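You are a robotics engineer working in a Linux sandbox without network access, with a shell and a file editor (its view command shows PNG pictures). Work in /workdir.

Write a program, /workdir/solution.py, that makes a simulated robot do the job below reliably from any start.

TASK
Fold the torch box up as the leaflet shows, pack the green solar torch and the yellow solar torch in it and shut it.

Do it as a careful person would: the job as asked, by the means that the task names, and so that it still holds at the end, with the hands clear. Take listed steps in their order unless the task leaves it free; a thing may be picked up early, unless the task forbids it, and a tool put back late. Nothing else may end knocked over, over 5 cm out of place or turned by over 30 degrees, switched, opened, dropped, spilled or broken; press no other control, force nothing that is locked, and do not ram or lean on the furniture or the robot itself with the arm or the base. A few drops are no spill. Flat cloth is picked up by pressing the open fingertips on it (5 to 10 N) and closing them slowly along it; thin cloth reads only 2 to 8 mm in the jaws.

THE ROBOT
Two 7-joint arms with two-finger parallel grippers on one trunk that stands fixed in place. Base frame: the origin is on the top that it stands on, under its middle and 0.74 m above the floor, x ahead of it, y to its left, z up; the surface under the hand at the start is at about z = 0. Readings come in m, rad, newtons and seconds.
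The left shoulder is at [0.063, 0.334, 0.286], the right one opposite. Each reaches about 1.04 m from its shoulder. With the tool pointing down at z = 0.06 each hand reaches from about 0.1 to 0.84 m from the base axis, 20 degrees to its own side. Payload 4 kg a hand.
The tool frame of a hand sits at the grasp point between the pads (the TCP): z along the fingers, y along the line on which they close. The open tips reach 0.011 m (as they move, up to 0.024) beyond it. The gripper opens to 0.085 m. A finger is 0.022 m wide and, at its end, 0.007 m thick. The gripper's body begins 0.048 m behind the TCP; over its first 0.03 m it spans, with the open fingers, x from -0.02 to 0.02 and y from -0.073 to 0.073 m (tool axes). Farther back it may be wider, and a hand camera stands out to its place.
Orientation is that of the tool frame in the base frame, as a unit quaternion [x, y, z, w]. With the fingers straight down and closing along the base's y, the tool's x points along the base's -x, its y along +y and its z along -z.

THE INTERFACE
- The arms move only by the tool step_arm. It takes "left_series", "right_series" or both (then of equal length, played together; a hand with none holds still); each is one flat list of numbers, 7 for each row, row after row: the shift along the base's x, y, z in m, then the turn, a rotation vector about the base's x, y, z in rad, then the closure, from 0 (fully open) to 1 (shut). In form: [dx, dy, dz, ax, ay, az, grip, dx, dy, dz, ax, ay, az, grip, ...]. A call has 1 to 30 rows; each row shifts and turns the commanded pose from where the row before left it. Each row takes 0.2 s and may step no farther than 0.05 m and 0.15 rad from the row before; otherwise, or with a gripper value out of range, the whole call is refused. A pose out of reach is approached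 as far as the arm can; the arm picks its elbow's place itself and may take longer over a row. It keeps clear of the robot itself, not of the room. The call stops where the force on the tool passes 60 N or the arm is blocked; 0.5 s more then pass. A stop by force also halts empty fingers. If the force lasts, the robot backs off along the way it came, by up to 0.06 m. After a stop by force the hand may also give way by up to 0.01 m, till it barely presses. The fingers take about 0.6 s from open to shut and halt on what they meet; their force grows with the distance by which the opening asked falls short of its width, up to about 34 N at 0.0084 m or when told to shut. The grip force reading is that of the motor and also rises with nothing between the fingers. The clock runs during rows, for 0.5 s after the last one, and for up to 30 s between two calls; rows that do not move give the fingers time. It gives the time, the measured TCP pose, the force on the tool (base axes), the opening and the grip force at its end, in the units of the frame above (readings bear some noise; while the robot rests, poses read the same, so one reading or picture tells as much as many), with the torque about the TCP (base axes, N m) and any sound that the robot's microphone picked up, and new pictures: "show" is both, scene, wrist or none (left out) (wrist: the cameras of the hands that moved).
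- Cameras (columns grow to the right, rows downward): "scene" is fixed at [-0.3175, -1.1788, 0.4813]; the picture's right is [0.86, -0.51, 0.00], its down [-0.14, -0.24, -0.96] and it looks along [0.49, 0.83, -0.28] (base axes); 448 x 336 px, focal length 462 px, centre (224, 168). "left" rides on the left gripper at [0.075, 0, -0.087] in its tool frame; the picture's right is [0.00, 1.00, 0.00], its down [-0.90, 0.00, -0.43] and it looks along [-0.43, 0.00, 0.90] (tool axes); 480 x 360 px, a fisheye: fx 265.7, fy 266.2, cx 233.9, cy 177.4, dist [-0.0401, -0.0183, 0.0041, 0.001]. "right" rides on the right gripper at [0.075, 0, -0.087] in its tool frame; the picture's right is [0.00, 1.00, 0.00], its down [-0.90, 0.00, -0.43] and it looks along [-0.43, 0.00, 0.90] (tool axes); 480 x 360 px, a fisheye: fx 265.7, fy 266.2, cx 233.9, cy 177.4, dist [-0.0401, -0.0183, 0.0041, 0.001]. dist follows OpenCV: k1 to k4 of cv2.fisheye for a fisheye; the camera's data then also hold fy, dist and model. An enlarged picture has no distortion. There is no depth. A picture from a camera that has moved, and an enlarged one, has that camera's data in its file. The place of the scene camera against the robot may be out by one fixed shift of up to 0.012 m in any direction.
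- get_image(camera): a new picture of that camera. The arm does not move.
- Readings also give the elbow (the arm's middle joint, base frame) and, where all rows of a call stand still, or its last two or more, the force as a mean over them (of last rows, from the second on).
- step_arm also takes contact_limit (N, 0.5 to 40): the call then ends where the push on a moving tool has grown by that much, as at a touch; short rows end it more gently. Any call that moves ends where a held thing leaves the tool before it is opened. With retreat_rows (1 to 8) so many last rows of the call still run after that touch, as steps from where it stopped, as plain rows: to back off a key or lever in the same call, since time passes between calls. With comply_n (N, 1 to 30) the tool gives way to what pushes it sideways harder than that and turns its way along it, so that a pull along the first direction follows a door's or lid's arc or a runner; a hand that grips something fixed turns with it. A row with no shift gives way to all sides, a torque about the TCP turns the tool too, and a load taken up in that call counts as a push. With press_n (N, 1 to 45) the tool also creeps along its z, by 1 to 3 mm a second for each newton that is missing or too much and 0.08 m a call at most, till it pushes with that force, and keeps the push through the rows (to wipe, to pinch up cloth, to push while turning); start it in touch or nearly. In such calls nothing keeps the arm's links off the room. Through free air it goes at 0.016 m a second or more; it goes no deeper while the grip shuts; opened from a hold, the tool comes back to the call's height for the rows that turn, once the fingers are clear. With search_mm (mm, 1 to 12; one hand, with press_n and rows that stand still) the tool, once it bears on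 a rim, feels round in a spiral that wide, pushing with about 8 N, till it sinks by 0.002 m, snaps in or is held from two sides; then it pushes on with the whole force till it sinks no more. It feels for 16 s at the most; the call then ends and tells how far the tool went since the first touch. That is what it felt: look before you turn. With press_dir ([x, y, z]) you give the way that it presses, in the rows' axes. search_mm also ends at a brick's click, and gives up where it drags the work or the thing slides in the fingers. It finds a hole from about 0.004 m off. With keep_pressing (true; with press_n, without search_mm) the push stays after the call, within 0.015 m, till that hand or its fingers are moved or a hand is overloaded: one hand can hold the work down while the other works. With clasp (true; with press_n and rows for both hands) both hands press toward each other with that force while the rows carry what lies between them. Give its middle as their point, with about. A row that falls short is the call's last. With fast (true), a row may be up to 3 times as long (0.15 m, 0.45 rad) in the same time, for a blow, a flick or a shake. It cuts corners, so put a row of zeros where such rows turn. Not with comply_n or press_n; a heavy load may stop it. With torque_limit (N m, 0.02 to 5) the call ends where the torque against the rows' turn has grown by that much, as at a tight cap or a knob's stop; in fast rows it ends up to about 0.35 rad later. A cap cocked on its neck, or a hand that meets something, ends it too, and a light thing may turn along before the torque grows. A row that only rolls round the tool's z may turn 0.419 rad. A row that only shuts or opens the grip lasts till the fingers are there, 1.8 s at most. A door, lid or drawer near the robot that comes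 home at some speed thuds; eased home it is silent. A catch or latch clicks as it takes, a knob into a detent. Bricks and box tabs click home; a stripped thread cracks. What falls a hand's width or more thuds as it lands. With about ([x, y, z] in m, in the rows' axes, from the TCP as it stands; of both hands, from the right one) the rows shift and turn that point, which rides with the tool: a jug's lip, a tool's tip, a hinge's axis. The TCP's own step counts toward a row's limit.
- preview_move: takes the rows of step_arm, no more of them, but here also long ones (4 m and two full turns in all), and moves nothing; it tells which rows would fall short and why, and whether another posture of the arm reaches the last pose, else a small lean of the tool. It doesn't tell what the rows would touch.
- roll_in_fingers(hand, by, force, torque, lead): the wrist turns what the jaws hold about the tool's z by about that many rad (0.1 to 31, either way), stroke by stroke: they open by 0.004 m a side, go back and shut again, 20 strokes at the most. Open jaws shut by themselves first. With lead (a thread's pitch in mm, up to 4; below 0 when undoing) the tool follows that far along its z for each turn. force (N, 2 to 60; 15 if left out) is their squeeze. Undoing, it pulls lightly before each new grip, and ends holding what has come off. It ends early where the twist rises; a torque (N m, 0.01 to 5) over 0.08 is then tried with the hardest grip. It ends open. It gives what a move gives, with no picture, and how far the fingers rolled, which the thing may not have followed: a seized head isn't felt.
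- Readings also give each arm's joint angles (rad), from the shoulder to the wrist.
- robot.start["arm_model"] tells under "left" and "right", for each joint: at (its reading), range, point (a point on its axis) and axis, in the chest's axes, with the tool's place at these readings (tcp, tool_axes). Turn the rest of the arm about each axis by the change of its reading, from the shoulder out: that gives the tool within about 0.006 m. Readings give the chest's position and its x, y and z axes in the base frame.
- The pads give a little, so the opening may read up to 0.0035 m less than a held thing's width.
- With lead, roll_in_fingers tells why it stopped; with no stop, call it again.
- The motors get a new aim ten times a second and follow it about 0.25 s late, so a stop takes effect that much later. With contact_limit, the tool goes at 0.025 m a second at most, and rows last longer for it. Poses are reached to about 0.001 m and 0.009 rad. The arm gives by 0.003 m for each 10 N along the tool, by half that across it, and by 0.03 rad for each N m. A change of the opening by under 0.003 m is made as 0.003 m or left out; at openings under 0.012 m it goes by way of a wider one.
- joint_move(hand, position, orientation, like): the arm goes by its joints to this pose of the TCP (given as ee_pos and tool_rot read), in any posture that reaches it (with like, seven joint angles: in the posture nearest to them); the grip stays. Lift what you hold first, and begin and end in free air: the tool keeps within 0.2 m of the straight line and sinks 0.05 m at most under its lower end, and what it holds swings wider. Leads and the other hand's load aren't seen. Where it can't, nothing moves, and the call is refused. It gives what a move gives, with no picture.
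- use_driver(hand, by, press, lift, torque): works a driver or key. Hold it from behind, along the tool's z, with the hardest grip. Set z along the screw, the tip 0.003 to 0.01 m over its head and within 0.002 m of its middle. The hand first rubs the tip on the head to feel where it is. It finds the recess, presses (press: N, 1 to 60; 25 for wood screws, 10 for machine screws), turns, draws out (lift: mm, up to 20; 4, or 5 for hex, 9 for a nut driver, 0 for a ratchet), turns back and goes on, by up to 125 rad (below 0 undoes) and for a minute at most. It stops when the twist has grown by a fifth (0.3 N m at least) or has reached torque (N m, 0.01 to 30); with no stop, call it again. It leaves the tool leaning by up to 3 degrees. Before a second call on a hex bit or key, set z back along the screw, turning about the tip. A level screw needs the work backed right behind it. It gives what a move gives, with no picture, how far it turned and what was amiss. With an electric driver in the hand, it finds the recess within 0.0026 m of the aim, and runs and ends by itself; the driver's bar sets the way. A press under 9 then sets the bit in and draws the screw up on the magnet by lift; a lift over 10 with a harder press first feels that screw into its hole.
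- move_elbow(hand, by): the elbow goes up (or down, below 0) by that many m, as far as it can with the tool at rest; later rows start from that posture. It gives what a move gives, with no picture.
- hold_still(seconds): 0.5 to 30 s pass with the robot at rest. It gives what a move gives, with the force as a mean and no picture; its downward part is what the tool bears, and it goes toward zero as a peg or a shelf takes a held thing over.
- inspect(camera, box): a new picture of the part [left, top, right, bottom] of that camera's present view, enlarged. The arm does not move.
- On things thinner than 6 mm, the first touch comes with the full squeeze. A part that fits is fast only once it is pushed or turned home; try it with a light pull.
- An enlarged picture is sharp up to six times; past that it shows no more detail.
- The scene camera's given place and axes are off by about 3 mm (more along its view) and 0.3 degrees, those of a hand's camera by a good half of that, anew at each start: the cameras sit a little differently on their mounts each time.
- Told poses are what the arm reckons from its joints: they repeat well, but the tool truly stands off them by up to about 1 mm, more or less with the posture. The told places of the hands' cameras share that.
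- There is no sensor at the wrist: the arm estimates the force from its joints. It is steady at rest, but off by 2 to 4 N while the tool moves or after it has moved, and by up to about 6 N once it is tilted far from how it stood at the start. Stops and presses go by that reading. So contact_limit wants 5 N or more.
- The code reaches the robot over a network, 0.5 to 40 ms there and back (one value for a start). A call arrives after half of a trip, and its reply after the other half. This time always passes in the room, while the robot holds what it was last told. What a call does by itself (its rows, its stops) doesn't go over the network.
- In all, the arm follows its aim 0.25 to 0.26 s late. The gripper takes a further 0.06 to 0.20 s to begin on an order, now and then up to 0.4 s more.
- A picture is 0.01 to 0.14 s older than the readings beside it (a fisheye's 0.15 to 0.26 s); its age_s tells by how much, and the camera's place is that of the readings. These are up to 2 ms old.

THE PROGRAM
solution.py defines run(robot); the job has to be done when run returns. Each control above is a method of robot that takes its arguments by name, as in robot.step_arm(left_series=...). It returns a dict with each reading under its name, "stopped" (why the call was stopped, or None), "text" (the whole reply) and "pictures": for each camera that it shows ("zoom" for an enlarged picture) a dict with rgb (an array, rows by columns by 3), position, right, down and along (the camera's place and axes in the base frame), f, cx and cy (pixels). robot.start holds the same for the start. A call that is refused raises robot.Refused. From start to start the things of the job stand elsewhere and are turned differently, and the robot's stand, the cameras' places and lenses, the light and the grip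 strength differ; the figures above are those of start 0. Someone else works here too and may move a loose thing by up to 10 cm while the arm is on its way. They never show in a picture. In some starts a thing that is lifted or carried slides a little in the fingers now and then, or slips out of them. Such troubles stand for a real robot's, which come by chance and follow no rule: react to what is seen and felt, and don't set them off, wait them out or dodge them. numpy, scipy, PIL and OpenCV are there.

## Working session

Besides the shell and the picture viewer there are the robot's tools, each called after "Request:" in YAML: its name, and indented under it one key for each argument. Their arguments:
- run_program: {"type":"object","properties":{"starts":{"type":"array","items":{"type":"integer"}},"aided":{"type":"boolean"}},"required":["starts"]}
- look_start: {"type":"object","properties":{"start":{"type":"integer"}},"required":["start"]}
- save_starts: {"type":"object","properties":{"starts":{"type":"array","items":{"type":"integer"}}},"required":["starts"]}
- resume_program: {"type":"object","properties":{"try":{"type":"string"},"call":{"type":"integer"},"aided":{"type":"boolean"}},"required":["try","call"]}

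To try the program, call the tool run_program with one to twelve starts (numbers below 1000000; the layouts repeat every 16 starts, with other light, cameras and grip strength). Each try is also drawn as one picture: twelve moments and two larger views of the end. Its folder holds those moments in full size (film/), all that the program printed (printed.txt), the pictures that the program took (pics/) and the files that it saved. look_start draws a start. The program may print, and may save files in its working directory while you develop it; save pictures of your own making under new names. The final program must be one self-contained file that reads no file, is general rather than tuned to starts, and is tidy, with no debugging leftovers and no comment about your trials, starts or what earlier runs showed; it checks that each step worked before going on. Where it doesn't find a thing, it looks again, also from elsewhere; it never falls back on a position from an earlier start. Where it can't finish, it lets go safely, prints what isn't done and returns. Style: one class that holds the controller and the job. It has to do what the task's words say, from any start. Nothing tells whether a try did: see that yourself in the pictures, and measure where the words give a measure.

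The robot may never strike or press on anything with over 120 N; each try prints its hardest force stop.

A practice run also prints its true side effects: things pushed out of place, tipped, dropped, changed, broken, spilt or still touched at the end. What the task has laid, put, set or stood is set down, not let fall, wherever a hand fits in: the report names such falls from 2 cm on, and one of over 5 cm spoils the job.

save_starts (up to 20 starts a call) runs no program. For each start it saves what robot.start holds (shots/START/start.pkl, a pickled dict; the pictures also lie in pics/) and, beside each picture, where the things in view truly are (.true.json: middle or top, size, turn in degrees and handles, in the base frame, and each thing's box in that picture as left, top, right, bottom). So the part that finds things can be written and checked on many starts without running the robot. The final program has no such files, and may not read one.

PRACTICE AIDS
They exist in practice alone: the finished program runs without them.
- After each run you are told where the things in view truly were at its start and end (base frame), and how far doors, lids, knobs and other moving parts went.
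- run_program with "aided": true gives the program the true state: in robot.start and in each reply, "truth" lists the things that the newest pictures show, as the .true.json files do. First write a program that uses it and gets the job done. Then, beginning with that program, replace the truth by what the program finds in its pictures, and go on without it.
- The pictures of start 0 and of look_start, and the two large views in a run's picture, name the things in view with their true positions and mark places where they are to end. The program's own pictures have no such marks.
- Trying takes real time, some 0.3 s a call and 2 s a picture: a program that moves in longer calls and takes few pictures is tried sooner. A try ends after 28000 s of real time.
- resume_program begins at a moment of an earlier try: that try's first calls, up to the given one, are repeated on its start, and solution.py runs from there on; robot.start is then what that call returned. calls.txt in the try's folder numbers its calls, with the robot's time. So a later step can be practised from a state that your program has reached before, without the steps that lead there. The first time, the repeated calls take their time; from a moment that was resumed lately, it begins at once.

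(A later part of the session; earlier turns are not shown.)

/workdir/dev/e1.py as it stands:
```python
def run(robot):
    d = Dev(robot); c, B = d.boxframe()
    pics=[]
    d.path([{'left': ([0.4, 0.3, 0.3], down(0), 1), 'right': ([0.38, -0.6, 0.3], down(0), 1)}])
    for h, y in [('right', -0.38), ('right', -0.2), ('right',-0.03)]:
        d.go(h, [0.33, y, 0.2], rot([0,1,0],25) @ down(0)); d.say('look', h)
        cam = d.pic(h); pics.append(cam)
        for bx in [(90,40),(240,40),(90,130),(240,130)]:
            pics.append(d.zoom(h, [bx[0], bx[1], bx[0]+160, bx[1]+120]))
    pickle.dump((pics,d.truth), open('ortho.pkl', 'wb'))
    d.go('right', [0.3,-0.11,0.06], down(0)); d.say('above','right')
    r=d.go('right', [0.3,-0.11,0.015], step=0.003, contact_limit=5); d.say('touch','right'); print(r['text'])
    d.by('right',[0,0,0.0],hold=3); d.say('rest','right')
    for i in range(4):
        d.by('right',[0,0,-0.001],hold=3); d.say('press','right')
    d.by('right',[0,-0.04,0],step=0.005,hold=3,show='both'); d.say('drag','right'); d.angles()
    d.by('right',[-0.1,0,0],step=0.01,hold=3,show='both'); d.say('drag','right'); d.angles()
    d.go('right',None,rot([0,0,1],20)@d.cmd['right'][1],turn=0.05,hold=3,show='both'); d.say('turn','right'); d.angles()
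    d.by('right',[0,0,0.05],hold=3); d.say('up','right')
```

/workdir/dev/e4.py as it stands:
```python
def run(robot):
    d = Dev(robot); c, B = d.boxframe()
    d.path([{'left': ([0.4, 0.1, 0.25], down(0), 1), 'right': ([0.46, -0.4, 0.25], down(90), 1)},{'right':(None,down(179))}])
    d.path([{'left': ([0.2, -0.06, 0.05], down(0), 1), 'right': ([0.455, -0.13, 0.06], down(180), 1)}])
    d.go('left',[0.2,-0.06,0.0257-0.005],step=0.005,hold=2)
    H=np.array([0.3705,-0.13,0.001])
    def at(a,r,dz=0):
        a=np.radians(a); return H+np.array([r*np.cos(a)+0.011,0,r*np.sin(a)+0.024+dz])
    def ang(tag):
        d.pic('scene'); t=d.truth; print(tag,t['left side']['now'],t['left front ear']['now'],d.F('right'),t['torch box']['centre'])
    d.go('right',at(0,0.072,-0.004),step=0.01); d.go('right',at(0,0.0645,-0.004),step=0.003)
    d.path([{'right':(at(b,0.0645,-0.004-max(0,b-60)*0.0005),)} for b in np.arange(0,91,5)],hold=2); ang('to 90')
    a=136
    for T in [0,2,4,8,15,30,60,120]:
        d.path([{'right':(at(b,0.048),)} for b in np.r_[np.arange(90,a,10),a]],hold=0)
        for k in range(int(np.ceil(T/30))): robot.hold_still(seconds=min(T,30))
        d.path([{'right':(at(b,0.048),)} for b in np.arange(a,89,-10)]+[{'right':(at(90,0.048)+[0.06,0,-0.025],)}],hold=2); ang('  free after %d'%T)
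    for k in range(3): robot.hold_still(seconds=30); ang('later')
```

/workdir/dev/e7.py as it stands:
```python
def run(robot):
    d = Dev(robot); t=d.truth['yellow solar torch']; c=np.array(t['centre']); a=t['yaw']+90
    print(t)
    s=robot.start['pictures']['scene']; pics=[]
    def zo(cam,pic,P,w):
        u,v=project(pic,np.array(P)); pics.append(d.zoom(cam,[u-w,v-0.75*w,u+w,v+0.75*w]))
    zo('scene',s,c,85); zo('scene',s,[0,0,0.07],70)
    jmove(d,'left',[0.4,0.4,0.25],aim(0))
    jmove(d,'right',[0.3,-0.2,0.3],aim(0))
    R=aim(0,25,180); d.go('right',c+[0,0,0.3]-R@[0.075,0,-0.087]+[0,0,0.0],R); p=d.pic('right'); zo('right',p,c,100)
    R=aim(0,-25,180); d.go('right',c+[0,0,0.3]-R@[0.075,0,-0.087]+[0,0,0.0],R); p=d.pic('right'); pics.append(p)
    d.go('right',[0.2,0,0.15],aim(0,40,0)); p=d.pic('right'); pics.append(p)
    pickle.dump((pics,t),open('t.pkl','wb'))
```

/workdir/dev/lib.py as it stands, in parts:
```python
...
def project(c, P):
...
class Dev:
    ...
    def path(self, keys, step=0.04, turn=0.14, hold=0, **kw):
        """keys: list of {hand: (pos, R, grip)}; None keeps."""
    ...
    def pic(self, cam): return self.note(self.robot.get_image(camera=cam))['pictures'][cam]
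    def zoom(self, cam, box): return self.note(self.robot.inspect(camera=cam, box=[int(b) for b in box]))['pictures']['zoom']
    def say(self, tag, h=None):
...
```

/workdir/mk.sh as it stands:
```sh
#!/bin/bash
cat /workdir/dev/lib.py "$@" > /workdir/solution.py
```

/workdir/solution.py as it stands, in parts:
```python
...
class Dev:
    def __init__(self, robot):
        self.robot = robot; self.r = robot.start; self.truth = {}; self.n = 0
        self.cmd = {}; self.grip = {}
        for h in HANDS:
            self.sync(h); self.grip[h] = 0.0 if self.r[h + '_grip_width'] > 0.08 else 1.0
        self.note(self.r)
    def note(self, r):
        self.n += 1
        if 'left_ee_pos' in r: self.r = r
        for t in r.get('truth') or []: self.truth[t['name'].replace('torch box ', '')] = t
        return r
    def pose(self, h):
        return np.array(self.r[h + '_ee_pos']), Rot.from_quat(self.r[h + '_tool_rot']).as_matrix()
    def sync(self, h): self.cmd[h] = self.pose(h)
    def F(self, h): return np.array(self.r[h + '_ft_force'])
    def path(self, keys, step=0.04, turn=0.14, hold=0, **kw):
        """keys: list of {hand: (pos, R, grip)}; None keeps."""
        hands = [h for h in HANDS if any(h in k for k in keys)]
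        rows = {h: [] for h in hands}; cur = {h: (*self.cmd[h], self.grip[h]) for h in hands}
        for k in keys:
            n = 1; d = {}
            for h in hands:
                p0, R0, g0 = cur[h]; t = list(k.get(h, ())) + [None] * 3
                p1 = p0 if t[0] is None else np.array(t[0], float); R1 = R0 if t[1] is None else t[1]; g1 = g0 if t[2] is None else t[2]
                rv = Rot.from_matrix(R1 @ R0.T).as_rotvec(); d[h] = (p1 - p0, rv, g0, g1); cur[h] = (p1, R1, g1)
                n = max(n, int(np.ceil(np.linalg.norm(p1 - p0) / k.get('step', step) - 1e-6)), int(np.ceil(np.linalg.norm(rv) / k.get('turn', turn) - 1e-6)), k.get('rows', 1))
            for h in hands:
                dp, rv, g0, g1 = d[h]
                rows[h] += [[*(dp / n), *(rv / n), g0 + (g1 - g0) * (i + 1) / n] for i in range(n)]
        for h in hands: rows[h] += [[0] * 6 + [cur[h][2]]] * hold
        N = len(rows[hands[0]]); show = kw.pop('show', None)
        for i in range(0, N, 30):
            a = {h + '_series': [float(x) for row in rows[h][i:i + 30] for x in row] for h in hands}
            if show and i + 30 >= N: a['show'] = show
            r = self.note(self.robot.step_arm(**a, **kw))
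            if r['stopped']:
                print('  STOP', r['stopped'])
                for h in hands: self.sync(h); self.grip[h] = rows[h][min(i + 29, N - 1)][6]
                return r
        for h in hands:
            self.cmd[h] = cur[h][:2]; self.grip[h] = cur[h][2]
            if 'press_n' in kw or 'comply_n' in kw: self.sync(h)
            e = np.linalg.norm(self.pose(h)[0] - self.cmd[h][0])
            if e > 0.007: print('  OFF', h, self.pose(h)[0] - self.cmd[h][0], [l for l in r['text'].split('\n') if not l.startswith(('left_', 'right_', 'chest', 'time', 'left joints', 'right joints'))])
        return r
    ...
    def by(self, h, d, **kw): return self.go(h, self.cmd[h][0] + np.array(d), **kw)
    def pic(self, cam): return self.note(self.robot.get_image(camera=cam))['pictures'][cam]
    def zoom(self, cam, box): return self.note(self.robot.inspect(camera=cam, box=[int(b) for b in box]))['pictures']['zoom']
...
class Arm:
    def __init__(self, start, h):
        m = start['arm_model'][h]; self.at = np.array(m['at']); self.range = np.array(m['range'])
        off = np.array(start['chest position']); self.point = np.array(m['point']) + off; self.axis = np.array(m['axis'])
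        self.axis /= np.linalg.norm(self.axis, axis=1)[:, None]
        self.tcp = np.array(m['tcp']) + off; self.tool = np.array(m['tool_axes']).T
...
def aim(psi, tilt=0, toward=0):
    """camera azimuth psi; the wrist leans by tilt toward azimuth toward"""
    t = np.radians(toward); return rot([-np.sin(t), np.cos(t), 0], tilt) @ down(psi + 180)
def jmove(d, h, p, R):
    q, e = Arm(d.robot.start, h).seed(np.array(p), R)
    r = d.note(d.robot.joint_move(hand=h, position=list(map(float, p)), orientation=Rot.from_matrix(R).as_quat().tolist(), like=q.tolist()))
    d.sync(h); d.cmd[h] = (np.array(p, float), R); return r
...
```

View /workdir/a.png

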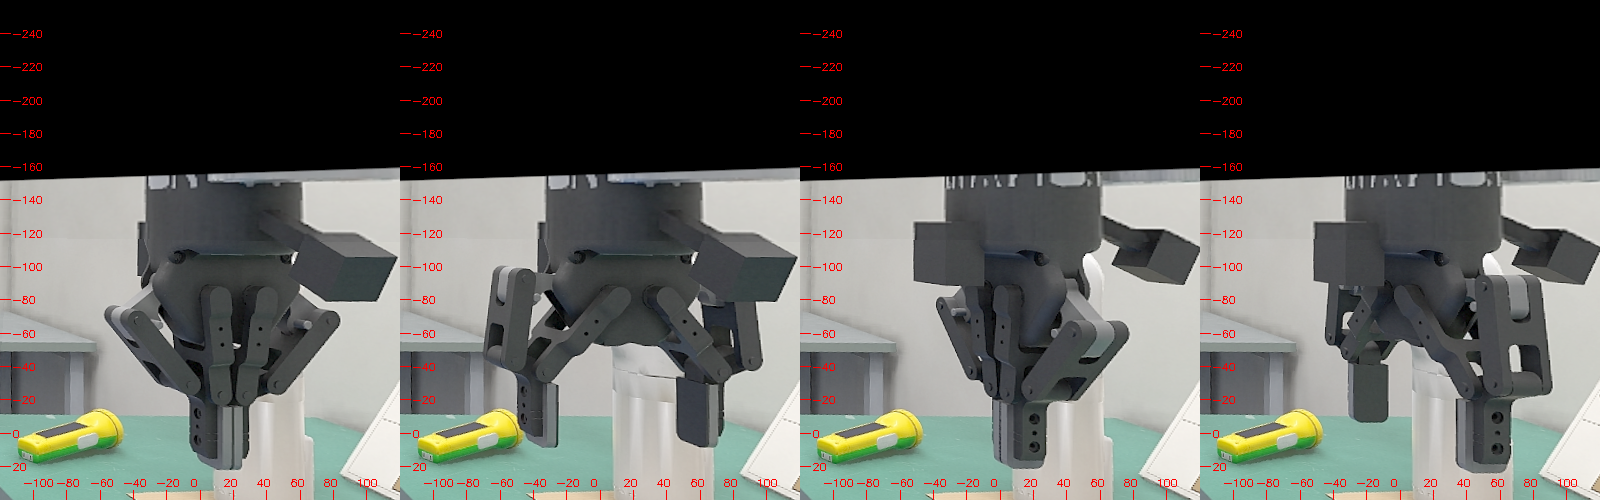

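```bash
cd /workdir/dev; python3 - <<'E'
s=open('lib.py').read()
s=s.replace("box=[int(b) for b in box]","box=[int(np.clip(b,0,m)) for b,m in zip(box,(448,336)*2 if cam=='scene' else (480,360)*2)]")
open('lib.py','w').write(s)
E
../mk.sh e7.py; cat > ../tv.py <<'E'
import pickle,sys,numpy as np,cv2,glob
sys.path.insert(0,'dev'); from lib import *
pics,t=pickle.load(open(sorted(glob.glob('runs/*'))[-1]+'/t.pkl','rb'))
c=np.array(t['centre']); a=np.radians(t['yaw']+90); ax=np.array([np.cos(a),np.sin(a),0]); sd=np.array([-ax[1],ax[0],0]); Z=np.array([0,0,1.])
def plane(p,o,e1,e2,r1,r2,res):
    A,Bb=np.meshgrid(np.arange(*r1,res),np.arange(*r2,res)); P=o+A[...,None]*e1+Bb[...,None]*e2
    u,v=project(p,P); im=cv2.remap(p['rgb'][:,:,::-1],u.astype('f4'),v.astype('f4'),cv2.INTER_CUBIC)
    for x in np.arange(-0.2,0.2,0.02):
        j=int((x-r1[0])/res); cv2.line(im,(j,0),(j,8),(0,0,255)); cv2.putText(im,'%d'%round(x*1000),(j-10,20),0,0.4,(0,0,255))
        j=int((x-r2[0])/res); cv2.line(im,(0,j),(8,j),(0,0,255)); cv2.putText(im,'%d'%round(x*1000),(10,j+4),0,0.4,(0,0,255))
    return im
a1=plane(pics[2],c+[0,0,0.003],ax,sd,(-0.11,0.11),(-0.06,0.06),0.0003)
a2=plane(pics[0],c*[1,1,0],ax,-Z,(-0.11,0.11),(-0.09,0.03),0.0003)
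a3=plane(pics[1],np.zeros(3),-np.array([1.,0,0]),-Z,(-0.11,0.11),(-0.2,0.02),0.0004)
a4=cv2.resize(pics[4]['rgb'][:,:,::-1],(733,550))
top=np.hstack([a1,a2]); bot=np.hstack([a3[:550],a4]); w=max(top.shape[1],bot.shape[1])
cv2.imwrite('a.png',np.vstack([np.pad(x,((0,0),(0,w-x.shape[1]),(0,0))) for x in (top,bot)]))
E
```

```text
(no output)
```

Request:
run_program:
  starts: [2]
  aided: true

```text
start 2: the program ran to its end; ended at 19 s after 11 calls; force stops 0; side effects: none; picture: runs/014_start2/film.png
truly, at the start (base frame, m): torch box middle [0.216, -0.157, 0.001], turned -179.0 degrees; green solar torch middle [0.159, -0.535, 0.024], turned 75.0 degrees; torch box inside top [0.216, -0.158, 0.002], turned -179.0 degrees; yellow solar torch middle [0.179, 0.191, 0.024], turned 73.0 degrees; torch box left front ear middle [0.351, -0.046, 0.001], turned to -0.0 degrees (shut 90.0, open 0.0); solar lid middle [0.117, -0.9, 0.005], turned 90.0 degrees; torch box left side middle [0.352, -0.155, 0.001], turned to -0.0 degrees (shut 90.0, open 0.0); torch box wall top middle [0.214, -0.007, 0.001], turned to -0.0 degrees (shut 90.0, open 0.0); torch box front wall middle [0.214, -0.042, 0.001], turned to -0.0 degrees (shut 90.0, open 0.0); torch box inner wall middle [0.213, 0.028, 0.001], turned to -0.0 degrees (shut 90.0, open 0.0); mirror cone middle [-0.013, -0.9, 0.009], turned 90.0 degrees; torch box left back ear middle [0.354, -0.264, 0.001], turned to 0.0 degrees (shut 90.0, open 0.0); torch box lid flap middle [0.22, -0.491, 0.001], turned to -0.0 degrees (shut 90.0, open 0.0); lantern globe middle [-0.013, -1.02, 0.03], turned 90.0 degrees; torch box right front ear middle [0.078, -0.05, 0.001], turned to -0.0 degrees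 (shut 90.0, open 0.0); torch box back wall middle [0.217, -0.272, 0.001], turned to -0.0 degrees (shut 90.0, open 0.0)
truly, at the end (base frame, m): torch box middle [0.216, -0.157, 0.001], turned -179.0 degrees; green solar torch middle [0.159, -0.535, 0.024], turned 75.0 degrees; torch box inside top [0.216, -0.158, 0.002], turned -179.0 degrees; yellow solar torch middle [0.179, 0.191, 0.024], turned 73.0 degrees; torch box wall top middle [0.214, -0.007, 0.001], turned to -0.0 degrees (shut 90.0, open 0.0); torch box inner wall middle [0.213, 0.028, 0.001], turned to -0.0 degrees (shut 90.0, open 0.0); torch box front wall middle [0.214, -0.042, 0.001], turned to -0.0 degrees (shut 90.0, open 0.0); torch box right front ear middle [0.078, -0.05, 0.001], turned to -0.0 degrees (shut 90.0, open 0.0); torch box left front ear middle [0.351, -0.046, 0.001], turned to -0.0 degrees (shut 90.0, open 0.0); torch box right side middle [0.079, -0.159, 0.001], turned to -0.0 degrees (shut 90.0, open 0.0); torch box left side middle [0.352, -0.155, 0.001], turned to -0.0 degrees (shut 90.0, open 0.0); torch box back wall middle [0.217, -0.272, 0.001], turned to -0.0 degrees (shut 90.0, open 0.0); torch box right back ear middle [0.081, -0.268, 0.001], turned to 0.0 degrees (shut 90.0, open 0.0); torch box left back ear middle [0.354, -0.264, 0.001], turned to 0.0 degrees (shut 90.0, open 0.0); box leaflet middle [-0.18, -0.162, 0.133], turned 93.0 degrees; torch box lid middle [0.219, -0.384, 0.001], turned to 0.0 degrees (shut 90.0, open 0.0)
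truly, parts that move: torch box left front ear turns from 90 (shut) to 0 (open) degrees: -0 at the start, -0 to -0 on the way, -0 at the end; torch box left side turns from 90 (shut) to 0 (open) degrees: -0 at the start, -0 to -0 on the way, -0 at the end; torch box wall top turns from 90 (shut) to 0 (open) degrees: -0 at the start, -0 to -0 on the way, -0 at the end; torch box front wall turns from 90 (shut) to 0 (open) degrees: -0 at the start, -0 to -0 on the way, -0 at the end; torch box inner wall turns from 90 (shut) to 0 (open) degrees: -0 at the start, -0 to -0 on the way, -0 at the end; torch box left back ear turns from 90 (shut) to 0 (open) degrees: 0 at the start, 0 to 0 on the way, 0 at the end; torch box lid flap turns from 90 (shut) to 0 (open) degrees: -0 at the start, -0 to -0 on the way, -0 at the end; torch box right front ear turns from 90 (shut) to 0 (open) degrees: -0 at the start, -0 to -0 on the way, -0 at the end
{'name': 'yellow solar torch', 'centre': [0.179, 0.191, 0.024], 'size': [0.06, 0.06, 0.171], 'yaw': 73.0, 'tilt': 85, 'foot_top_z': [-0.015, 0.062]}
```

```bash
cd /workdir; python3 tv.py
```

```text
(no output)
```

View /workdir/a.png

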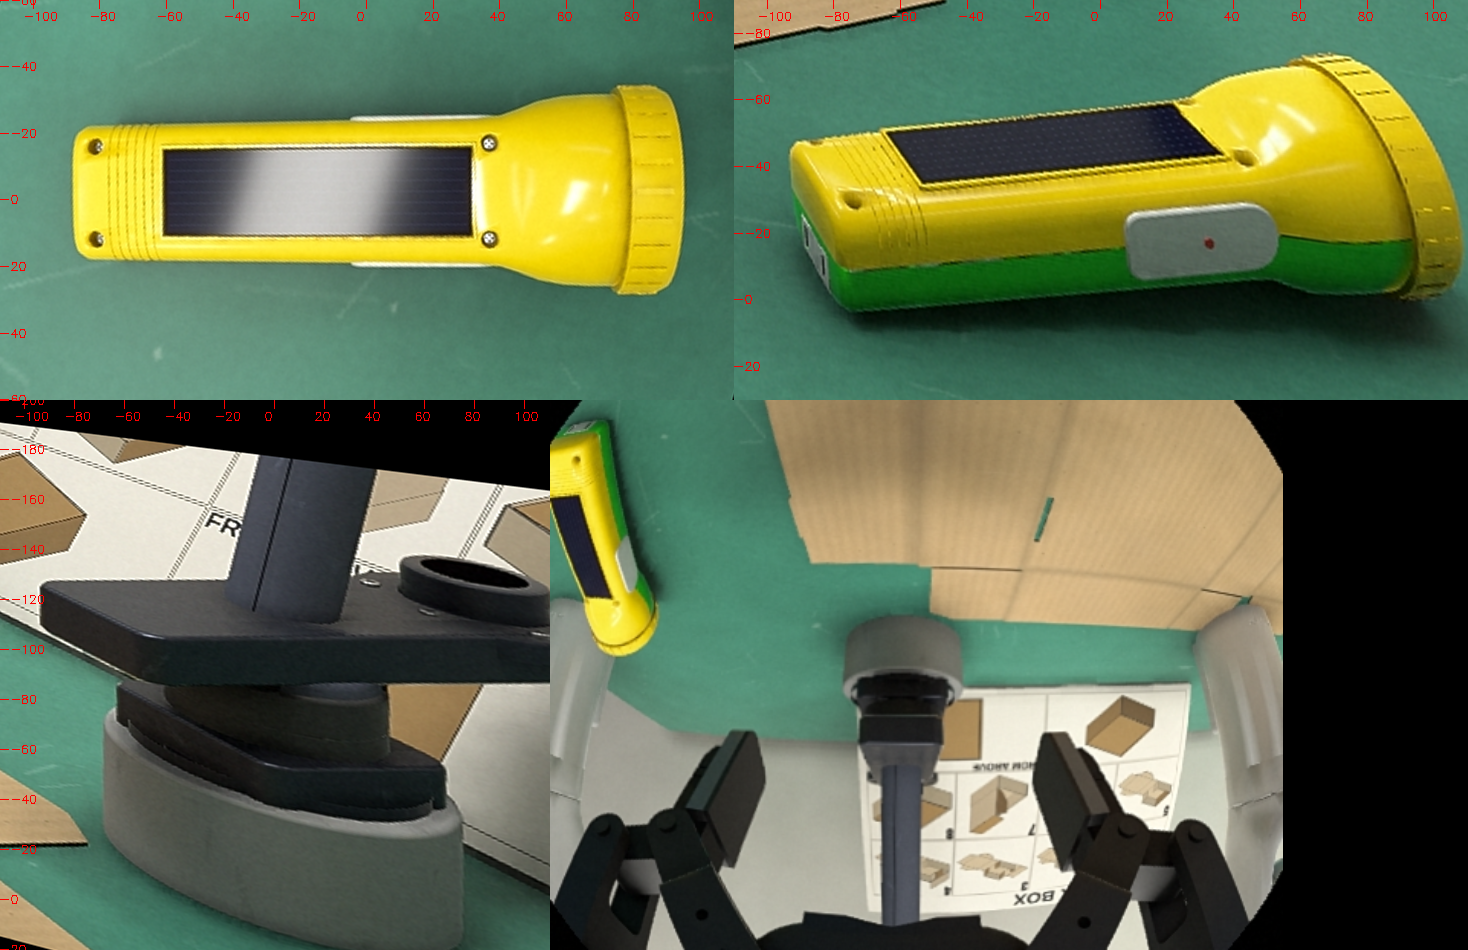

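```bash
cd /workdir
cat > mk.sh <<'E'
#!/bin/bash
cat /workdir/main.py "$@" > /workdir/solution.py
python3 -m py_compile /workdir/solution.py
E
cat > main.py <<'E'
"""Fold the twin pack box, pack the two solar torches in it and shut it."""
import itertools

import cv2
import numpy as np
from scipy.spatial.transform import Rotation

HANDS = ("left", "right")
UP = np.array([0.0, 0.0, 1.0])

# The blank, in m. u runs across it, v along it toward the lid, from the middle of its floor.
CARD = 0.002
SIDE_U, END_V, EAR_V, WALL = 0.1037, 0.082, 0.080, 0.066
LID_V, FLAP_V, WING_U = 0.148, 0.305, 0.100
FRONT_CHAIN, FLAP, WING = 0.135, 0.058, 0.059

# The hand, in m along its own axes.
TIP, PAD_HALF, PAD_THICK, OPENING = 0.0237, 0.011, 0.0075, 0.085
UPPER_ARM, FOREARM, WRIST = 0.4208, 0.3143, 0.3095


class Trouble(Exception):
    """A step did not go as planned."""


def unit(v):
    v = np.asarray(v, float)
    return v / np.linalg.norm(v)


def turn(axis, degrees):
    return Rotation.from_rotvec(unit(axis) * np.radians(degrees)).as_matrix()


def heading(degrees):
    return np.array([np.cos(np.radians(degrees)), np.sin(np.radians(degrees)), 0.0])


def bearing(v):
    return np.degrees(np.arctan2(v[1], v[0]))


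def wrap(degrees):
    return (degrees + 180.0) % 360.0 - 180.0


def downward(camera, lean=0.0, toward=None):
    """Tool axes with the fingers down and the camera on the given side, the wrist leaning over."""
    x = unit([camera[0], camera[1], 0.0])
    axes = np.column_stack([x, np.cross(-UP, x), -UP])
    return turn(np.cross(UP, toward), lean) @ axes if lean else axes


def other(hand):
    return HANDS[1 - HANDS.index(hand)]


def gap(a, b):
    """Least distance between two sets of balls, each given as rows of x, y, z, radius."""
    if not len(a) or not len(b):
        return 1.0
    square = (a[:, :3] ** 2).sum(1)[:, None] + (b[:, :3] ** 2).sum(1) - 2 * a[:, :3] @ b[:, :3].T
    return float((np.sqrt(np.maximum(square, 0)) - a[:, 3:] - b[:, 3]).min())


def balls(start, end, radius, count):
    return np.column_stack([np.linspace(start, end, count), np.full(count, radius)])


class TorchPacker:
    def __init__(self, robot):
        self.robot = robot
        self.reading = robot.start
        self.aim, self.grip, self.shoulder = {}, {}, {}
        for hand in HANDS:
            self.aim[hand] = self.pose(hand)
            self.grip[hand] = float(np.clip(1 - self.width(hand) / OPENING, 0, 1))
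            foot = robot.start["arm_model"][hand]["point"][0]
            self.shoulder[hand] = np.array([foot[0], foot[1], robot.start["chest position"][2]])
        self.post = np.vstack([[[0, 0, 0.0, 0.052], [0, 0, 0.035, 0.05]],
                               balls([0.052, 0, 0.11], [-0.08, 0, 0.11], 0.025, 6),
                               balls([0, 0, 0.1], [-0.12, 0, 0.85], 0.022, 22)])
        self.leaflet = np.zeros((0, 4))
        self.table_end = 1.0
        self.origin, self.across, self.along = np.zeros(3), heading(0), heading(-90)
        self.cruise = 0.16

    # ------------------------------------------------------------------ readings and rows

    def pose(self, hand):
        return (np.array(self.reading[hand + "_ee_pos"]),
                Rotation.from_quat(self.reading[hand + "_tool_rot"]).as_matrix())

    def width(self, hand):
        return self.reading[hand + "_grip_width"]

    def force(self, hand):
        return np.array(self.reading[hand + "_ft_force"])

    def call(self, name, **arguments):
        reply = getattr(self.robot, name)(**arguments)
        if "left_ee_pos" in reply:
            self.reading = reply
        return reply

    def rows(self, hand, keys, step, swing):
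        """Rows through the keys: (position, axes) or (position, axes, grip), None for no change."""
        position, axes = self.aim[hand]
        grip, rows = self.grip[hand], []
        for key in keys:
            new_position = position if key[0] is None else np.array(key[0], float)
            new_axes = axes if key[1] is None else key[1]
            new_grip = key[2] if len(key) > 2 else grip
            shift = new_position - position
            spin = Rotation.from_matrix(new_axes @ axes.T).as_rotvec()
            count = int(np.ceil(max(np.linalg.norm(shift) / step, np.linalg.norm(spin) / swing, 0.5) - 1e-6))
            rows += [[*(shift / count), *(spin / count), grip + (new_grip - grip) * (i + 1) / count]
                     for i in range(count)]
            position, axes, grip = new_position, new_axes, new_grip
        return rows, (position, axes)

    def move(self, hand, keys, step=0.04, swing=0.14, rest=0, **options):
        """Play the keys. Tells whether the call ended at a touch that was asked for."""
        rows, end = self.rows(hand, keys, step, swing)
        rows += [[0.0] * 6 + rows[-1][6:]] * rest
        for first in range(0, len(rows), 30):
            part = rows[first:first + 30]
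            series = [float(np.clip(x, -1, 1)) for row in part for x in row]
            reply = self.call("step_arm", **{hand + "_series": series}, **options)
            self.grip[hand] = float(np.clip(part[-1][6], 0, 1))
            if reply["stopped"]:
                self.aim[hand] = self.pose(hand)
                if "contact_limit" in options and "as much as was asked" in reply["stopped"]:
                    return True
                raise Trouble(f"the {hand} hand was {reply['stopped']}")
            if "out of reach" in reply["text"]:
                self.aim[hand] = self.pose(hand)
                raise Trouble(f"the {hand} hand fell short of its aim")
        self.aim[hand] = end
        return False

    def shift(self, hand, by, **options):
        return self.move(hand, [(self.aim[hand][0] + by, None)], **options)

    def set_grip(self, hand, grip):
        if abs(grip - self.grip[hand]) > 0.01:
            self.move(hand, [(None, None, grip)], rest=2)

    def wait(self, seconds):
        self.call("hold_still", seconds=seconds)

    # ------------------------------------------------------------------ the arms' own shape

    def posture(self, hand, position, axes):
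        """Elbow, wrist, roll of the last joint and the slack to the joints' ends, with the elbow up."""
        shoulder, wrist = self.shoulder[hand], position - WRIST * axes[:, 2]
        span = np.linalg.norm(wrist - shoulder)
        line = (wrist - shoulder) / span
        reach = np.clip(span, 0.2, 0.73)
        foot = (UPPER_ARM ** 2 - FOREARM ** 2 + reach ** 2) / (2 * reach)
        elbow = shoulder + foot * line + np.sqrt(UPPER_ARM ** 2 - foot ** 2) * unit(UP - line[2] * line)
        forearm = unit(wrist - elbow)
        bend = np.arccos(np.clip(forearm @ axes[:, 2], -1, 1))
        outward = forearm - (forearm @ axes[:, 2]) * axes[:, 2]
        roll = np.arctan2(outward @ axes[:, 1], outward @ axes[:, 0])
        twist = np.arccos(np.clip(unit(np.cross(forearm, axes[:, 2]) + 1e-9) @ unit(np.cross(UP, line)), -1, 1))
        slack = min(span - 0.243, 0.72 - span, 0.1 * (2.0 - bend), 0.1 * (bend - 0.2), 0.1 * (2.85 - abs(roll)),
                    0.1 * (2.2 - twist), 0.1 * (2.8 - abs(np.arctan2(line[1], line[0]))),
                    np.hypot(*(wrist - shoulder)[:2]) - 0.12)
        return elbow, wrist, roll, slack

    @staticmethod
    def hand_balls(position, axes, grip):
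        half = (1 - grip) * OPENING / 2
        local = [[0, 0, -0.055, 0.022], [0, 0, -0.09, 0.04], [0, 0, -0.125, 0.041],
                 [0.08, 0, -0.1, 0.028], [0.055, 0.025, -0.172, 0.025], [0.055, -0.025, -0.172, 0.025]]
        for side in (-1, 1):
            local += [[0, side * (half + 0.002), 0.0 + 0.012 * grip, 0.012],
                      [0, side * (half + 0.003), -0.017 + 0.012 * grip, 0.013],
                      [0, side * (half + 0.015), -0.036 + 0.01 * grip, 0.018],
                      [0, side * (0.6 * half + 0.031), -0.058 + 0.014 * grip, 0.02],
                      [0, side * (0.15 * half + 0.046), -0.08 + 0.018 * grip, 0.02]]
        local = np.array(local)
        return np.column_stack([position + local[:, :3] @ axes.T, local[:, 3]])

    def column(self, hand):
        return balls(self.shoulder[hand] * [1, 1, 0], self.shoulder[hand], 0.05, 7)

    def shape(self, hand, keys, grip):
        """The balls that the arm fills on its way through the keys, and its least slack."""
        parts, least, last_roll = [], 1.0, None
        for key in keys:
            position, axes = key[:2]
            elbow, wrist, roll, slack = self.posture(hand, position, axes)
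            if last_roll is not None and abs(roll - last_roll) > np.pi:
                slack = -1.0
            lower = np.vstack([balls(wrist, position - 0.165 * axes[:, 2], 0.046, 4),
                               self.hand_balls(position, axes, key[2] if len(key) > 2 else grip)])
            least, last_roll = min(least, slack, gap(lower, self.column(hand))), roll
            parts += [lower, balls(self.shoulder[hand], elbow, 0.052, 9), balls(elbow, wrist, 0.05, 7)]
        filled = np.vstack(parts)
        return filled, min(least, gap(filled, np.vstack([self.post, self.leaflet, self.column(other(hand))])))

    def standing(self, hand):
        """The balls that the arm fills now."""
        position, axes = self.pose(hand)
        elbow, wrist = np.array(self.reading[hand + "_elbow"]), position - WRIST * axes[:, 2]
        return np.vstack([balls(self.shoulder[hand], elbow, 0.052, 9), balls(elbow, wrist, 0.05, 7),
                          balls(wrist, position - 0.165 * axes[:, 2], 0.046, 4),
                          self.hand_balls(position, axes, self.grip[hand])])

    # ------------------------------------------------------------------ ways through the air

    def sweep(self, hand, points, first_axes, last_axes):
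        """Poses along a polyline; the hand spins the way that its last joint has room for."""
        points = np.array(points)
        run = np.r_[0, np.cumsum(np.linalg.norm(np.diff(points, axis=0), axis=1) + 1e-6)]
        leans, rolls = [], []
        for point, axes in ((points[0], first_axes), (points[-1], last_axes)):
            lean = Rotation.align_vectors([axes[:, 2]], [-UP])[0]
            leans.append(lean.as_rotvec())
            rolls.append(wrap(bearing(lean.inv().apply(axes[:, 0])) - bearing(point - self.shoulder[hand])))
        count = int(np.ceil(max(run[-1] / 0.04, abs(rolls[1] - rolls[0]) / 15,
                                np.linalg.norm(leans[1] - leans[0]) / 0.12, 1)))
        keys = []
        for part in np.arange(1, count + 1) / count:
            point = np.array([np.interp(part * run[-1], run, points[:, i]) for i in range(3)])
            camera = heading(bearing(point - self.shoulder[hand]) + rolls[0] + part * (rolls[1] - rolls[0]))
            lean = Rotation.from_rotvec(leans[0] + part * (leans[1] - leans[0])).as_matrix()
            keys.append((point, lean @ downward(camera)))
        return keys

    def route(self, hand, position, axes, height):
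        """The shortest clear way up, across and down to the pose, or None."""
        start, start_axes = self.aim[hand]
        obstacle = self.standing(other(hand))
        now = min(self.shape(hand, [(start, start_axes)], self.grip[hand])[1], gap(self.standing(hand), obstacle))
        there, slack = self.shape(hand, [(position, axes)], self.grip[hand])
        wanted = min(0.02, now - 0.004, slack - 0.004, gap(there, obstacle) - 0.004)
        options = []
        for rise in (0.0, 0.08):
            first = np.r_[start[:2], max(start[2], height + rise)]
            last = np.r_[position[:2], max(position[2], height + rise)]
            options.append([first, last])
            for x, y in itertools.product((0.12, 0.2, 0.28, 0.36, 0.44), np.arange(-0.6, 0.61, 0.1)):
                options.append([first, np.array([x, y, (first[2] + last[2]) / 2]), last])
            for swing in (0.3, 0.36):
                ends = [bearing(p - self.shoulder[hand]) for p in (first, last)]
                options.append([first] + [self.shoulder[hand] * [1, 1, 0] + swing * heading(a) + UP * first[2]
                                          for a in np.linspace(*ends, 7)[1:-1]] + [last])
        options.sort(key=lambda o: np.linalg.norm(np.diff([start, *o, position], axis=0), axis=1).sum())
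        best, best_room = None, 0.0
        for points in options[:90]:
            keys = [(points[0], start_axes), *self.sweep(hand, points, start_axes, axes), (position, axes)]
            filled, slack = self.shape(hand, keys, self.grip[hand])
            room = min(slack, gap(filled, obstacle))
            if room >= wanted:
                return keys
            if room > best_room:
                best, best_room = keys, room
        return best

    def travel(self, hand, position, axes, grip=None, height=None, step=0.045):
        """Bring the hand through the air to a pose that is itself in the air."""
        height = self.cruise if height is None else height
        self.aim[hand] = self.pose(hand)
        keys = self.route(hand, np.array(position, float), axes, height)
        if keys is None:
            raise Trouble(f"there is no clear way for the {hand} hand")
        if grip is not None:
            keys = keys[:1] + [(*key, grip) for key in keys[1:]]
        self.move(hand, keys, step=step, swing=0.148)
        if np.linalg.norm(self.pose(hand)[0] - position) > 0.002:
            self.aim[hand] = self.pose(hand)
            self.move(hand, [(position, axes)], step=0.02)

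    def home_pose(self, hand):
        return np.array([0.34, self.shoulder[hand][1], 0.24]), downward(heading(0))

    def go_home(self, hand):
        if np.linalg.norm(self.pose(hand)[0] - self.home_pose(hand)[0]) > 0.01:
            self.travel(hand, *self.home_pose(hand))

    def unwind(self, hand):
        """From the start, bring the arm to its own side with the elbow up and the camera outward."""
        position, axes = self.aim[hand]
        self.move(hand, [(np.r_[position[:2], 0.36], None), (np.r_[min(position[0], 0.38), position[1], 0.36], None)])
        position, axes = self.home_pose(hand)
        self.call("joint_move", hand=hand, position=[float(position[0]), float(position[1]), 0.32],
                  orientation=Rotation.from_matrix(axes).as_quat().tolist(), like=[0, 0.05, 0, 1.8, 0, 1.3, 0])
        self.aim[hand] = self.pose(hand)

    # ------------------------------------------------------------------ sharing the work

    def at(self, u, v, z=0.0):
        return self.origin + u * self.across + v * self.along + z * UP

    def wall_balls(self, *corners):
        """Balls along the top of a wall that stands on the given (u, v) line."""
        return np.vstack([balls(self.at(*a, z), self.at(*b, z), 0.003, 12)
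                          for a, b in zip(corners, corners[1:]) for z in (0.035, WALL)])

    def share(self, strokes, spots=(), avoid=np.zeros((0, 4))):
        """Pick the hand and stroke, and a spot where the other hand pins the card, with the most room.

        strokes are (cost, grip, keys, tag); spots are (cost, u, v)."""
        pins = {hand: [] for hand in HANDS}
        for hand, (cost, u, v), camera in itertools.product(HANDS, spots, range(0, 360, 45)):
            point = self.at(u, v, CARD + TIP)
            if point[0] > self.table_end - 0.02:
                continue
            axes = downward(turn(UP, camera) @ self.across)
            filled, slack = self.shape(hand, [(point, axes), (point + 0.1 * UP, axes)], 1.0)
            slack = min(slack, gap(self.hand_balls(point, axes, 1.0), avoid) + 0.015)
            if slack > 0:
                pins[hand].append((min(slack, 0.03) - cost, slack, cost, filled, (point, axes)))
        best, best_score = None, -1.0
        for hand, (cost, grip, keys, tag) in itertools.product(HANDS, strokes):
            sample = [keys[i] for i in np.unique(np.linspace(0, len(keys) - 1, 7).round().astype(int))]
            filled, slack = self.shape(hand, [(keys[0][0] + 0.08 * UP, keys[0][1])] + sample, grip)
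            if slack <= 0 or min(slack, 0.03) - cost <= best_score:
                continue
            if not spots:
                best, best_score = (hand, keys, tag, None, slack), min(slack, 0.03) - cost
            for bound, pin_slack, pin_cost, pin_filled, pin in sorted(pins[other(hand)], key=lambda p: -p[0]):
                if bound - cost <= best_score:
                    break
                room = min(slack, pin_slack, gap(filled, pin_filled))
                if room > 0 and min(room, 0.03) - cost - pin_cost > best_score:
                    best, best_score = (hand, keys, tag, pin, room), min(room, 0.03) - cost - pin_cost
        if best is None:
            raise Trouble("the hands cannot reach the work together")
        self.room = best[4]
        return best[:4]

    def touch_down(self, hand, depth):
        """Feel down for a surface; returns the height of the TCP where it barely presses."""
        if not self.shift(hand, -depth * UP, step=0.0025, contact_limit=6):
            raise Trouble(f"the {hand} hand found nothing under it")
        return self.pose(hand)[0][2]

    def pin(self, hand, spot, press=0.006):
        """Hold the card down on the table with the shut fingertips."""
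        point, axes = spot
        self.go_home(other(hand))
        self.travel(hand, point + 0.008 * UP, axes, grip=1.0)
        self.shift(hand, -(0.008 + press) * UP, step=0.004)
        if self.force(hand)[2] < 7:
            raise Trouble("the card is not pinned")

    def lift_off(self, hand):
        self.shift(hand, 0.025 * UP, step=0.012)

    # ------------------------------------------------------------------ strokes

    @staticmethod
    def leading(point, inward, camera, lean=0.0):
        """The pose that puts the fingertip's leading edge at the point; the wrist leans back."""
        axes = downward(camera, lean, -inward)
        side = np.sign(camera @ inward)
        return point - axes @ [side * PAD_HALF, 0, TIP], axes

    def raising_stroke(self, hinge, outward, length, angle, camera):
        """Push on the edge of a flat panel, carry it up by friction, then fold it over by its back."""
        keys = [self.leading(hinge + (length + 0.008) * outward, -outward, camera)]
        for a in [*np.arange(0, 90, 6.0), *np.arange(90, angle, 10.0), angle]:
            radius = length - 0.003 if a <= 90 else length - 0.018
            sink = np.interp(a, [0, 12, 60, 90, 100], [0, 0.0015, 0.002, 0.016, 0]) if a <= 90 else 0.0
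            face = CARD / 2 * (a > 60)
            c, s = np.cos(np.radians(a)), np.sin(np.radians(a))
            point = hinge + (radius * c + face * s) * outward + (radius * s - sink + (a > 90) * (CARD / 2 - face * c)) * UP
            keys.append(self.leading(point, -outward, camera))
        return keys

    def fold_over(self, hinges, outward, length, angle, spots, avoid=np.zeros((0, 4))):
        """Crease a panel that lies flat on the table so far that it springs back to upright."""
        strokes = [(cost, 1.0, self.raising_stroke(hinge, outward, length, angle, side * outward), None)
                   for cost, hinge in hinges for side in (1, -1)]
        hand, keys, _, spot = self.share(strokes, spots, avoid)
        self.pin(other(hand), spot)
        self.travel(hand, keys[0][0] + 0.008 * UP, keys[0][1], grip=1.0)
        self.settle_on_table(hand, keys[0][0])
        self.move(hand, keys[1:2], step=0.003)
        self.move(hand, keys[2:], step=0.01)
        self.wait(7)
        back = keys[:-int((angle - 90) / 10) - 2:-1]
        self.move(hand, back + [(back[-1][0] + 0.015 * outward, None)], step=0.015)
        self.shift(hand, 0.04 * UP)
        self.lift_off(other(hand))
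        return hand

    def settle_on_table(self, hand, position):
        self.move(hand, [(position - 0.0007 * UP, None)], step=0.004)

    # ------------------------------------------------------------------ the leaflet's steps

    def raise_side(self, side):
        hinges = [(0.02 * abs(v), self.at(side * SIDE_U, v)) for v in (0, -0.035, 0.035, -0.068, 0.068)]
        spots = [(0.02 * abs(v), -side * u, v) for u in (0.0, 0.025, 0.05) for v in (0, -0.06, 0.06)]
        avoid = np.vstack([self.wall_balls((u * side, -0.14), (u * side, 0.14)) for u in (-SIDE_U, 0.07, SIDE_U)])
        self.fold_over(hinges, side * self.across, WALL, 149, spots, avoid)

    def drag(self, origin, across):
        """Take the far side between the fingers and slide the box to a new place."""
        strokes = []
        spin = wrap(bearing(across) - bearing(self.across))
        for v, side in itertools.product((0, -0.05, 0.05), (1, -1)):
            grasp = self.at(SIDE_U, v, WALL - 0.024 + TIP) - self.origin
            keys = []
            for part in np.linspace(0, 1, 9):
                spun = turn(UP, part * spin)
                keys.append((self.origin + part * (origin - self.origin) + spun @ grasp, downward(spun @ self.along * side)))
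            strokes.append((0.05 * abs(v), 0.7, keys, None))
        hand, keys, _, _ = self.share(strokes)
        self.go_home(other(hand))
        self.travel(hand, keys[0][0] + 0.05 * UP, keys[0][1], grip=0.5)
        self.move(hand, keys[:1], step=0.015)
        self.move(hand, [(None, None, 0.75), (None, None, 0.9), (None, None, 1.0)], rest=3)
        self.move(hand, [(p + 0.001 * UP, axes) for p, axes in keys], step=0.015, swing=0.05)
        self.move(hand, [(p, None) for p, _ in keys[-1:]])
        self.set_grip(hand, 0.65)
        self.shift(hand, 0.05 * UP, step=0.02)
        self.origin, self.across, self.along = origin, across, turn(UP, spin) @ self.along

    def fold_ear(self, side, end, reach=128):
        """Walk a finger round the ear's hinge, from outside the side wall to inside the box."""
        hinge = self.at(side * SIDE_U, end * EAR_V, 0.042 + TIP)
        out, inward = end * self.along, -side * self.across
        points = [hinge + 0.042 * (np.cos(a) * out + np.sin(a) * inward)
                  for a in np.radians(np.linspace(-32, reach, 17))]
        strokes = [(0.0, 1.0, [(p, downward(camera)) for p in points], None)
                   for camera in (out, -out, inward, -inward)]
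        spots = [(0.0, u, v) for u in (-0.05, 0, 0.05) for v in (-end * 0.02, -end * 0.14, -end * 0.18)]
        spots += [(0.004, -side * 0.07, end * 0.2)]
        avoid = np.vstack([self.wall_balls((s * 0.045, -0.095), (s * SIDE_U, -EAR_V), (s * SIDE_U, EAR_V), (s * 0.045, 0.095))
                           for s in (1, -1)] + [self.wall_balls((s * SIDE_U, -0.14), (s * SIDE_U, 0.14)) for s in (1, -1)])
        hand, keys, _, spot = self.share(strokes, spots, avoid)
        self.pin(other(hand), spot, press=0.004)
        self.travel(hand, keys[0][0] + 0.04 * UP, keys[0][1], grip=1.0)
        self.move(hand, keys, step=0.012)
        self.wait(6)
        self.move(hand, keys[:4:-1], step=0.015)
        self.shift(hand, 0.05 * UP)
        self.lift_off(other(hand))

    # ------------------------------------------------------------------ the torches

    def torch_grasp(self, middle, axis, side):
        return np.r_[middle[:2], 0.0] - 0.014 * axis + 0.029 * UP, downward(side * axis)

    def carry(self, middle, axis, places, height):
        """Take a torch by its body and set it down at the best of the places (cost, middle, axis)."""
        strokes = []
        for (cost, new_middle, new_axis), side, lean in itertools.product(places, (1, -1), (0, 15, -15)):
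            (start, axes), (end, end_axes) = self.torch_grasp(middle, axis, side), self.torch_grasp(new_middle, new_axis, side)
            axes, end_axes = turn(axes[:, 1], lean) @ axes, turn(end_axes[:, 1], lean) @ end_axes
            strokes.append((cost + 0.0003 * abs(lean), 0.3, [(start, axes), (end + new_middle[2] * UP, end_axes)], None))
        hand, keys, _, _ = self.share(strokes)
        self.go_home(other(hand))
        self.travel(hand, keys[0][0] + 0.06 * UP, keys[0][1], grip=0.15)
        self.move(hand, keys[:1], step=0.02)
        self.move(hand, [(None, None, 0.35), (None, None, 0.5), (None, None, 1.0)], rest=3)
        if not 0.03 < self.width(hand) < 0.05:
            raise Trouble("the torch is not between the fingers")
        self.shift(hand, 0.02 * UP, step=0.01)
        self.travel(hand, keys[1][0] + 0.015 * UP, keys[1][1], height=height, step=0.03)
        self.move(hand, keys[1:], step=0.005)
        self.set_grip(hand, 0.38)
        self.shift(hand, 0.07 * UP, step=0.02)
        return hand
E
cat > dev/aid.py <<'E'

# ---------------------------------------------------------------- dev
import pickle, time
np.set_printoptions(precision=4, suppress=True, linewidth=200)
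class Dev(TorchPacker):
    def __init__(self, robot, n0=0):
        self.truth = {}; self.n = n0; self.shots = []; self.room = 0
        super().__init__(robot); self.take(robot.start)
        for h in HANDS:
            if self.width(h) < 0.004: self.grip[h] = 1.0
    def take(self, r):
        for t in r.get('truth') or []: self.truth[t['name'].replace('torch box ', '')] = t
    def call(self, name, **a):
        r = super().call(name, **a); self.n += 1; self.take(r)
        if name == 'step_arm':
            for h in HANDS:
                if h + '_series' in a:
                    dev = np.linalg.norm(self.posture(h, *self.pose(h))[0] - r[h + '_elbow'])
                    self.maxdev = max(getattr(self, 'maxdev', 0), dev)
                    self.maxf = max(getattr(self, 'maxf', 0), np.linalg.norm(self.force(h)))
        for l in r['text'].split('\n'):
            if 'click' in l or 'thud' in l or 'sound' in l or 'heard' in l: print('   [%d]' % self.n, l)
        return r
    def ang(self, tag='', cams=('scene',)):
        for c in cams: self.call('get_image', camera=c)
        b = self.truth['torch box']
        short = lambda n: ''.join(w[0] for w in n.split()) if n.count(' ') else n
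        print('#%d t=%.0f %s:' % (self.n, self.reading['time'], tag), b['centre'][:2], b['yaw'], b['tilt'] or '', ' '.join('%s=%.0f' % (short(n), t['now']) for n, t in sorted(self.truth.items()) if 'now' in t and abs(t['now']) > 0.9),
              '| room %.3f elb %.2f F %.0f' % (self.room, getattr(self, 'maxdev', 0), getattr(self, 'maxf', 0))); self.maxdev = self.maxf = 0
    def true_box(self):
        b = self.truth['torch box']; self.origin = np.array([*b['centre'][:2], 0.])
        along = heading(b['yaw'] + 90); ac = heading(b['yaw'])
        self.along = along; self.across = ac * np.sign(ac[0]); self.s = -np.sign(along[1])
    def true_torch(self, name):
        t = self.truth[name + ' solar torch']; return np.array(t['centre']), heading(t['yaw'] + 90)
    def true_leaflet(self):
        t = self.truth.get('box leaflet')
        if t:
            a, b, c = heading(t['yaw']), heading(t['yaw'] + 90), np.array(t['centre']) * [1, 1, 0]
            self.leaflet = np.vstack([balls(c - 0.2 * a + (z * 0.55 - 0.0965 + 0.012) * b + z * UP, c + 0.2 * a + (z * 0.55 - 0.0965 + 0.012) * b + z * UP, 0.012, 21) for z in np.arange(0.005, 0.266, 0.02)])
E
cat > dev/t1.py <<'E'
def run(robot):
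    j = Dev(robot); j.true_box(); j.table_end = 0.39
    for h in HANDS: j.unwind(h)
    print(j.reading['left_joint angles'], j.reading['right_joint angles'])
    j.ang('start')
    j.carry(*j.true_torch('yellow'), [(0, np.array([0.2, -0.70, 0]), heading(180)), (0, np.array([0.2, -0.70, 0]), heading(0))], 0.12); j.ang('parked')
    j.raise_side(1); j.ang('far side'); j.true_box()
    j.drag(np.array([0.255, 0.06, 0]), heading(0)); j.ang('dragged'); j.true_box()
    j.raise_side(-1); j.ang('near side'); j.true_box()
    for end in (1, -1):
        for side in (1, -1):
            j.fold_ear(side, end); j.ang('ear'); j.true_box()
    for h in HANDS: j.go_home(h)
    j.ang('end')
E
./mk.sh dev/aid.py dev/t1.py
```

```text
(no output)
```

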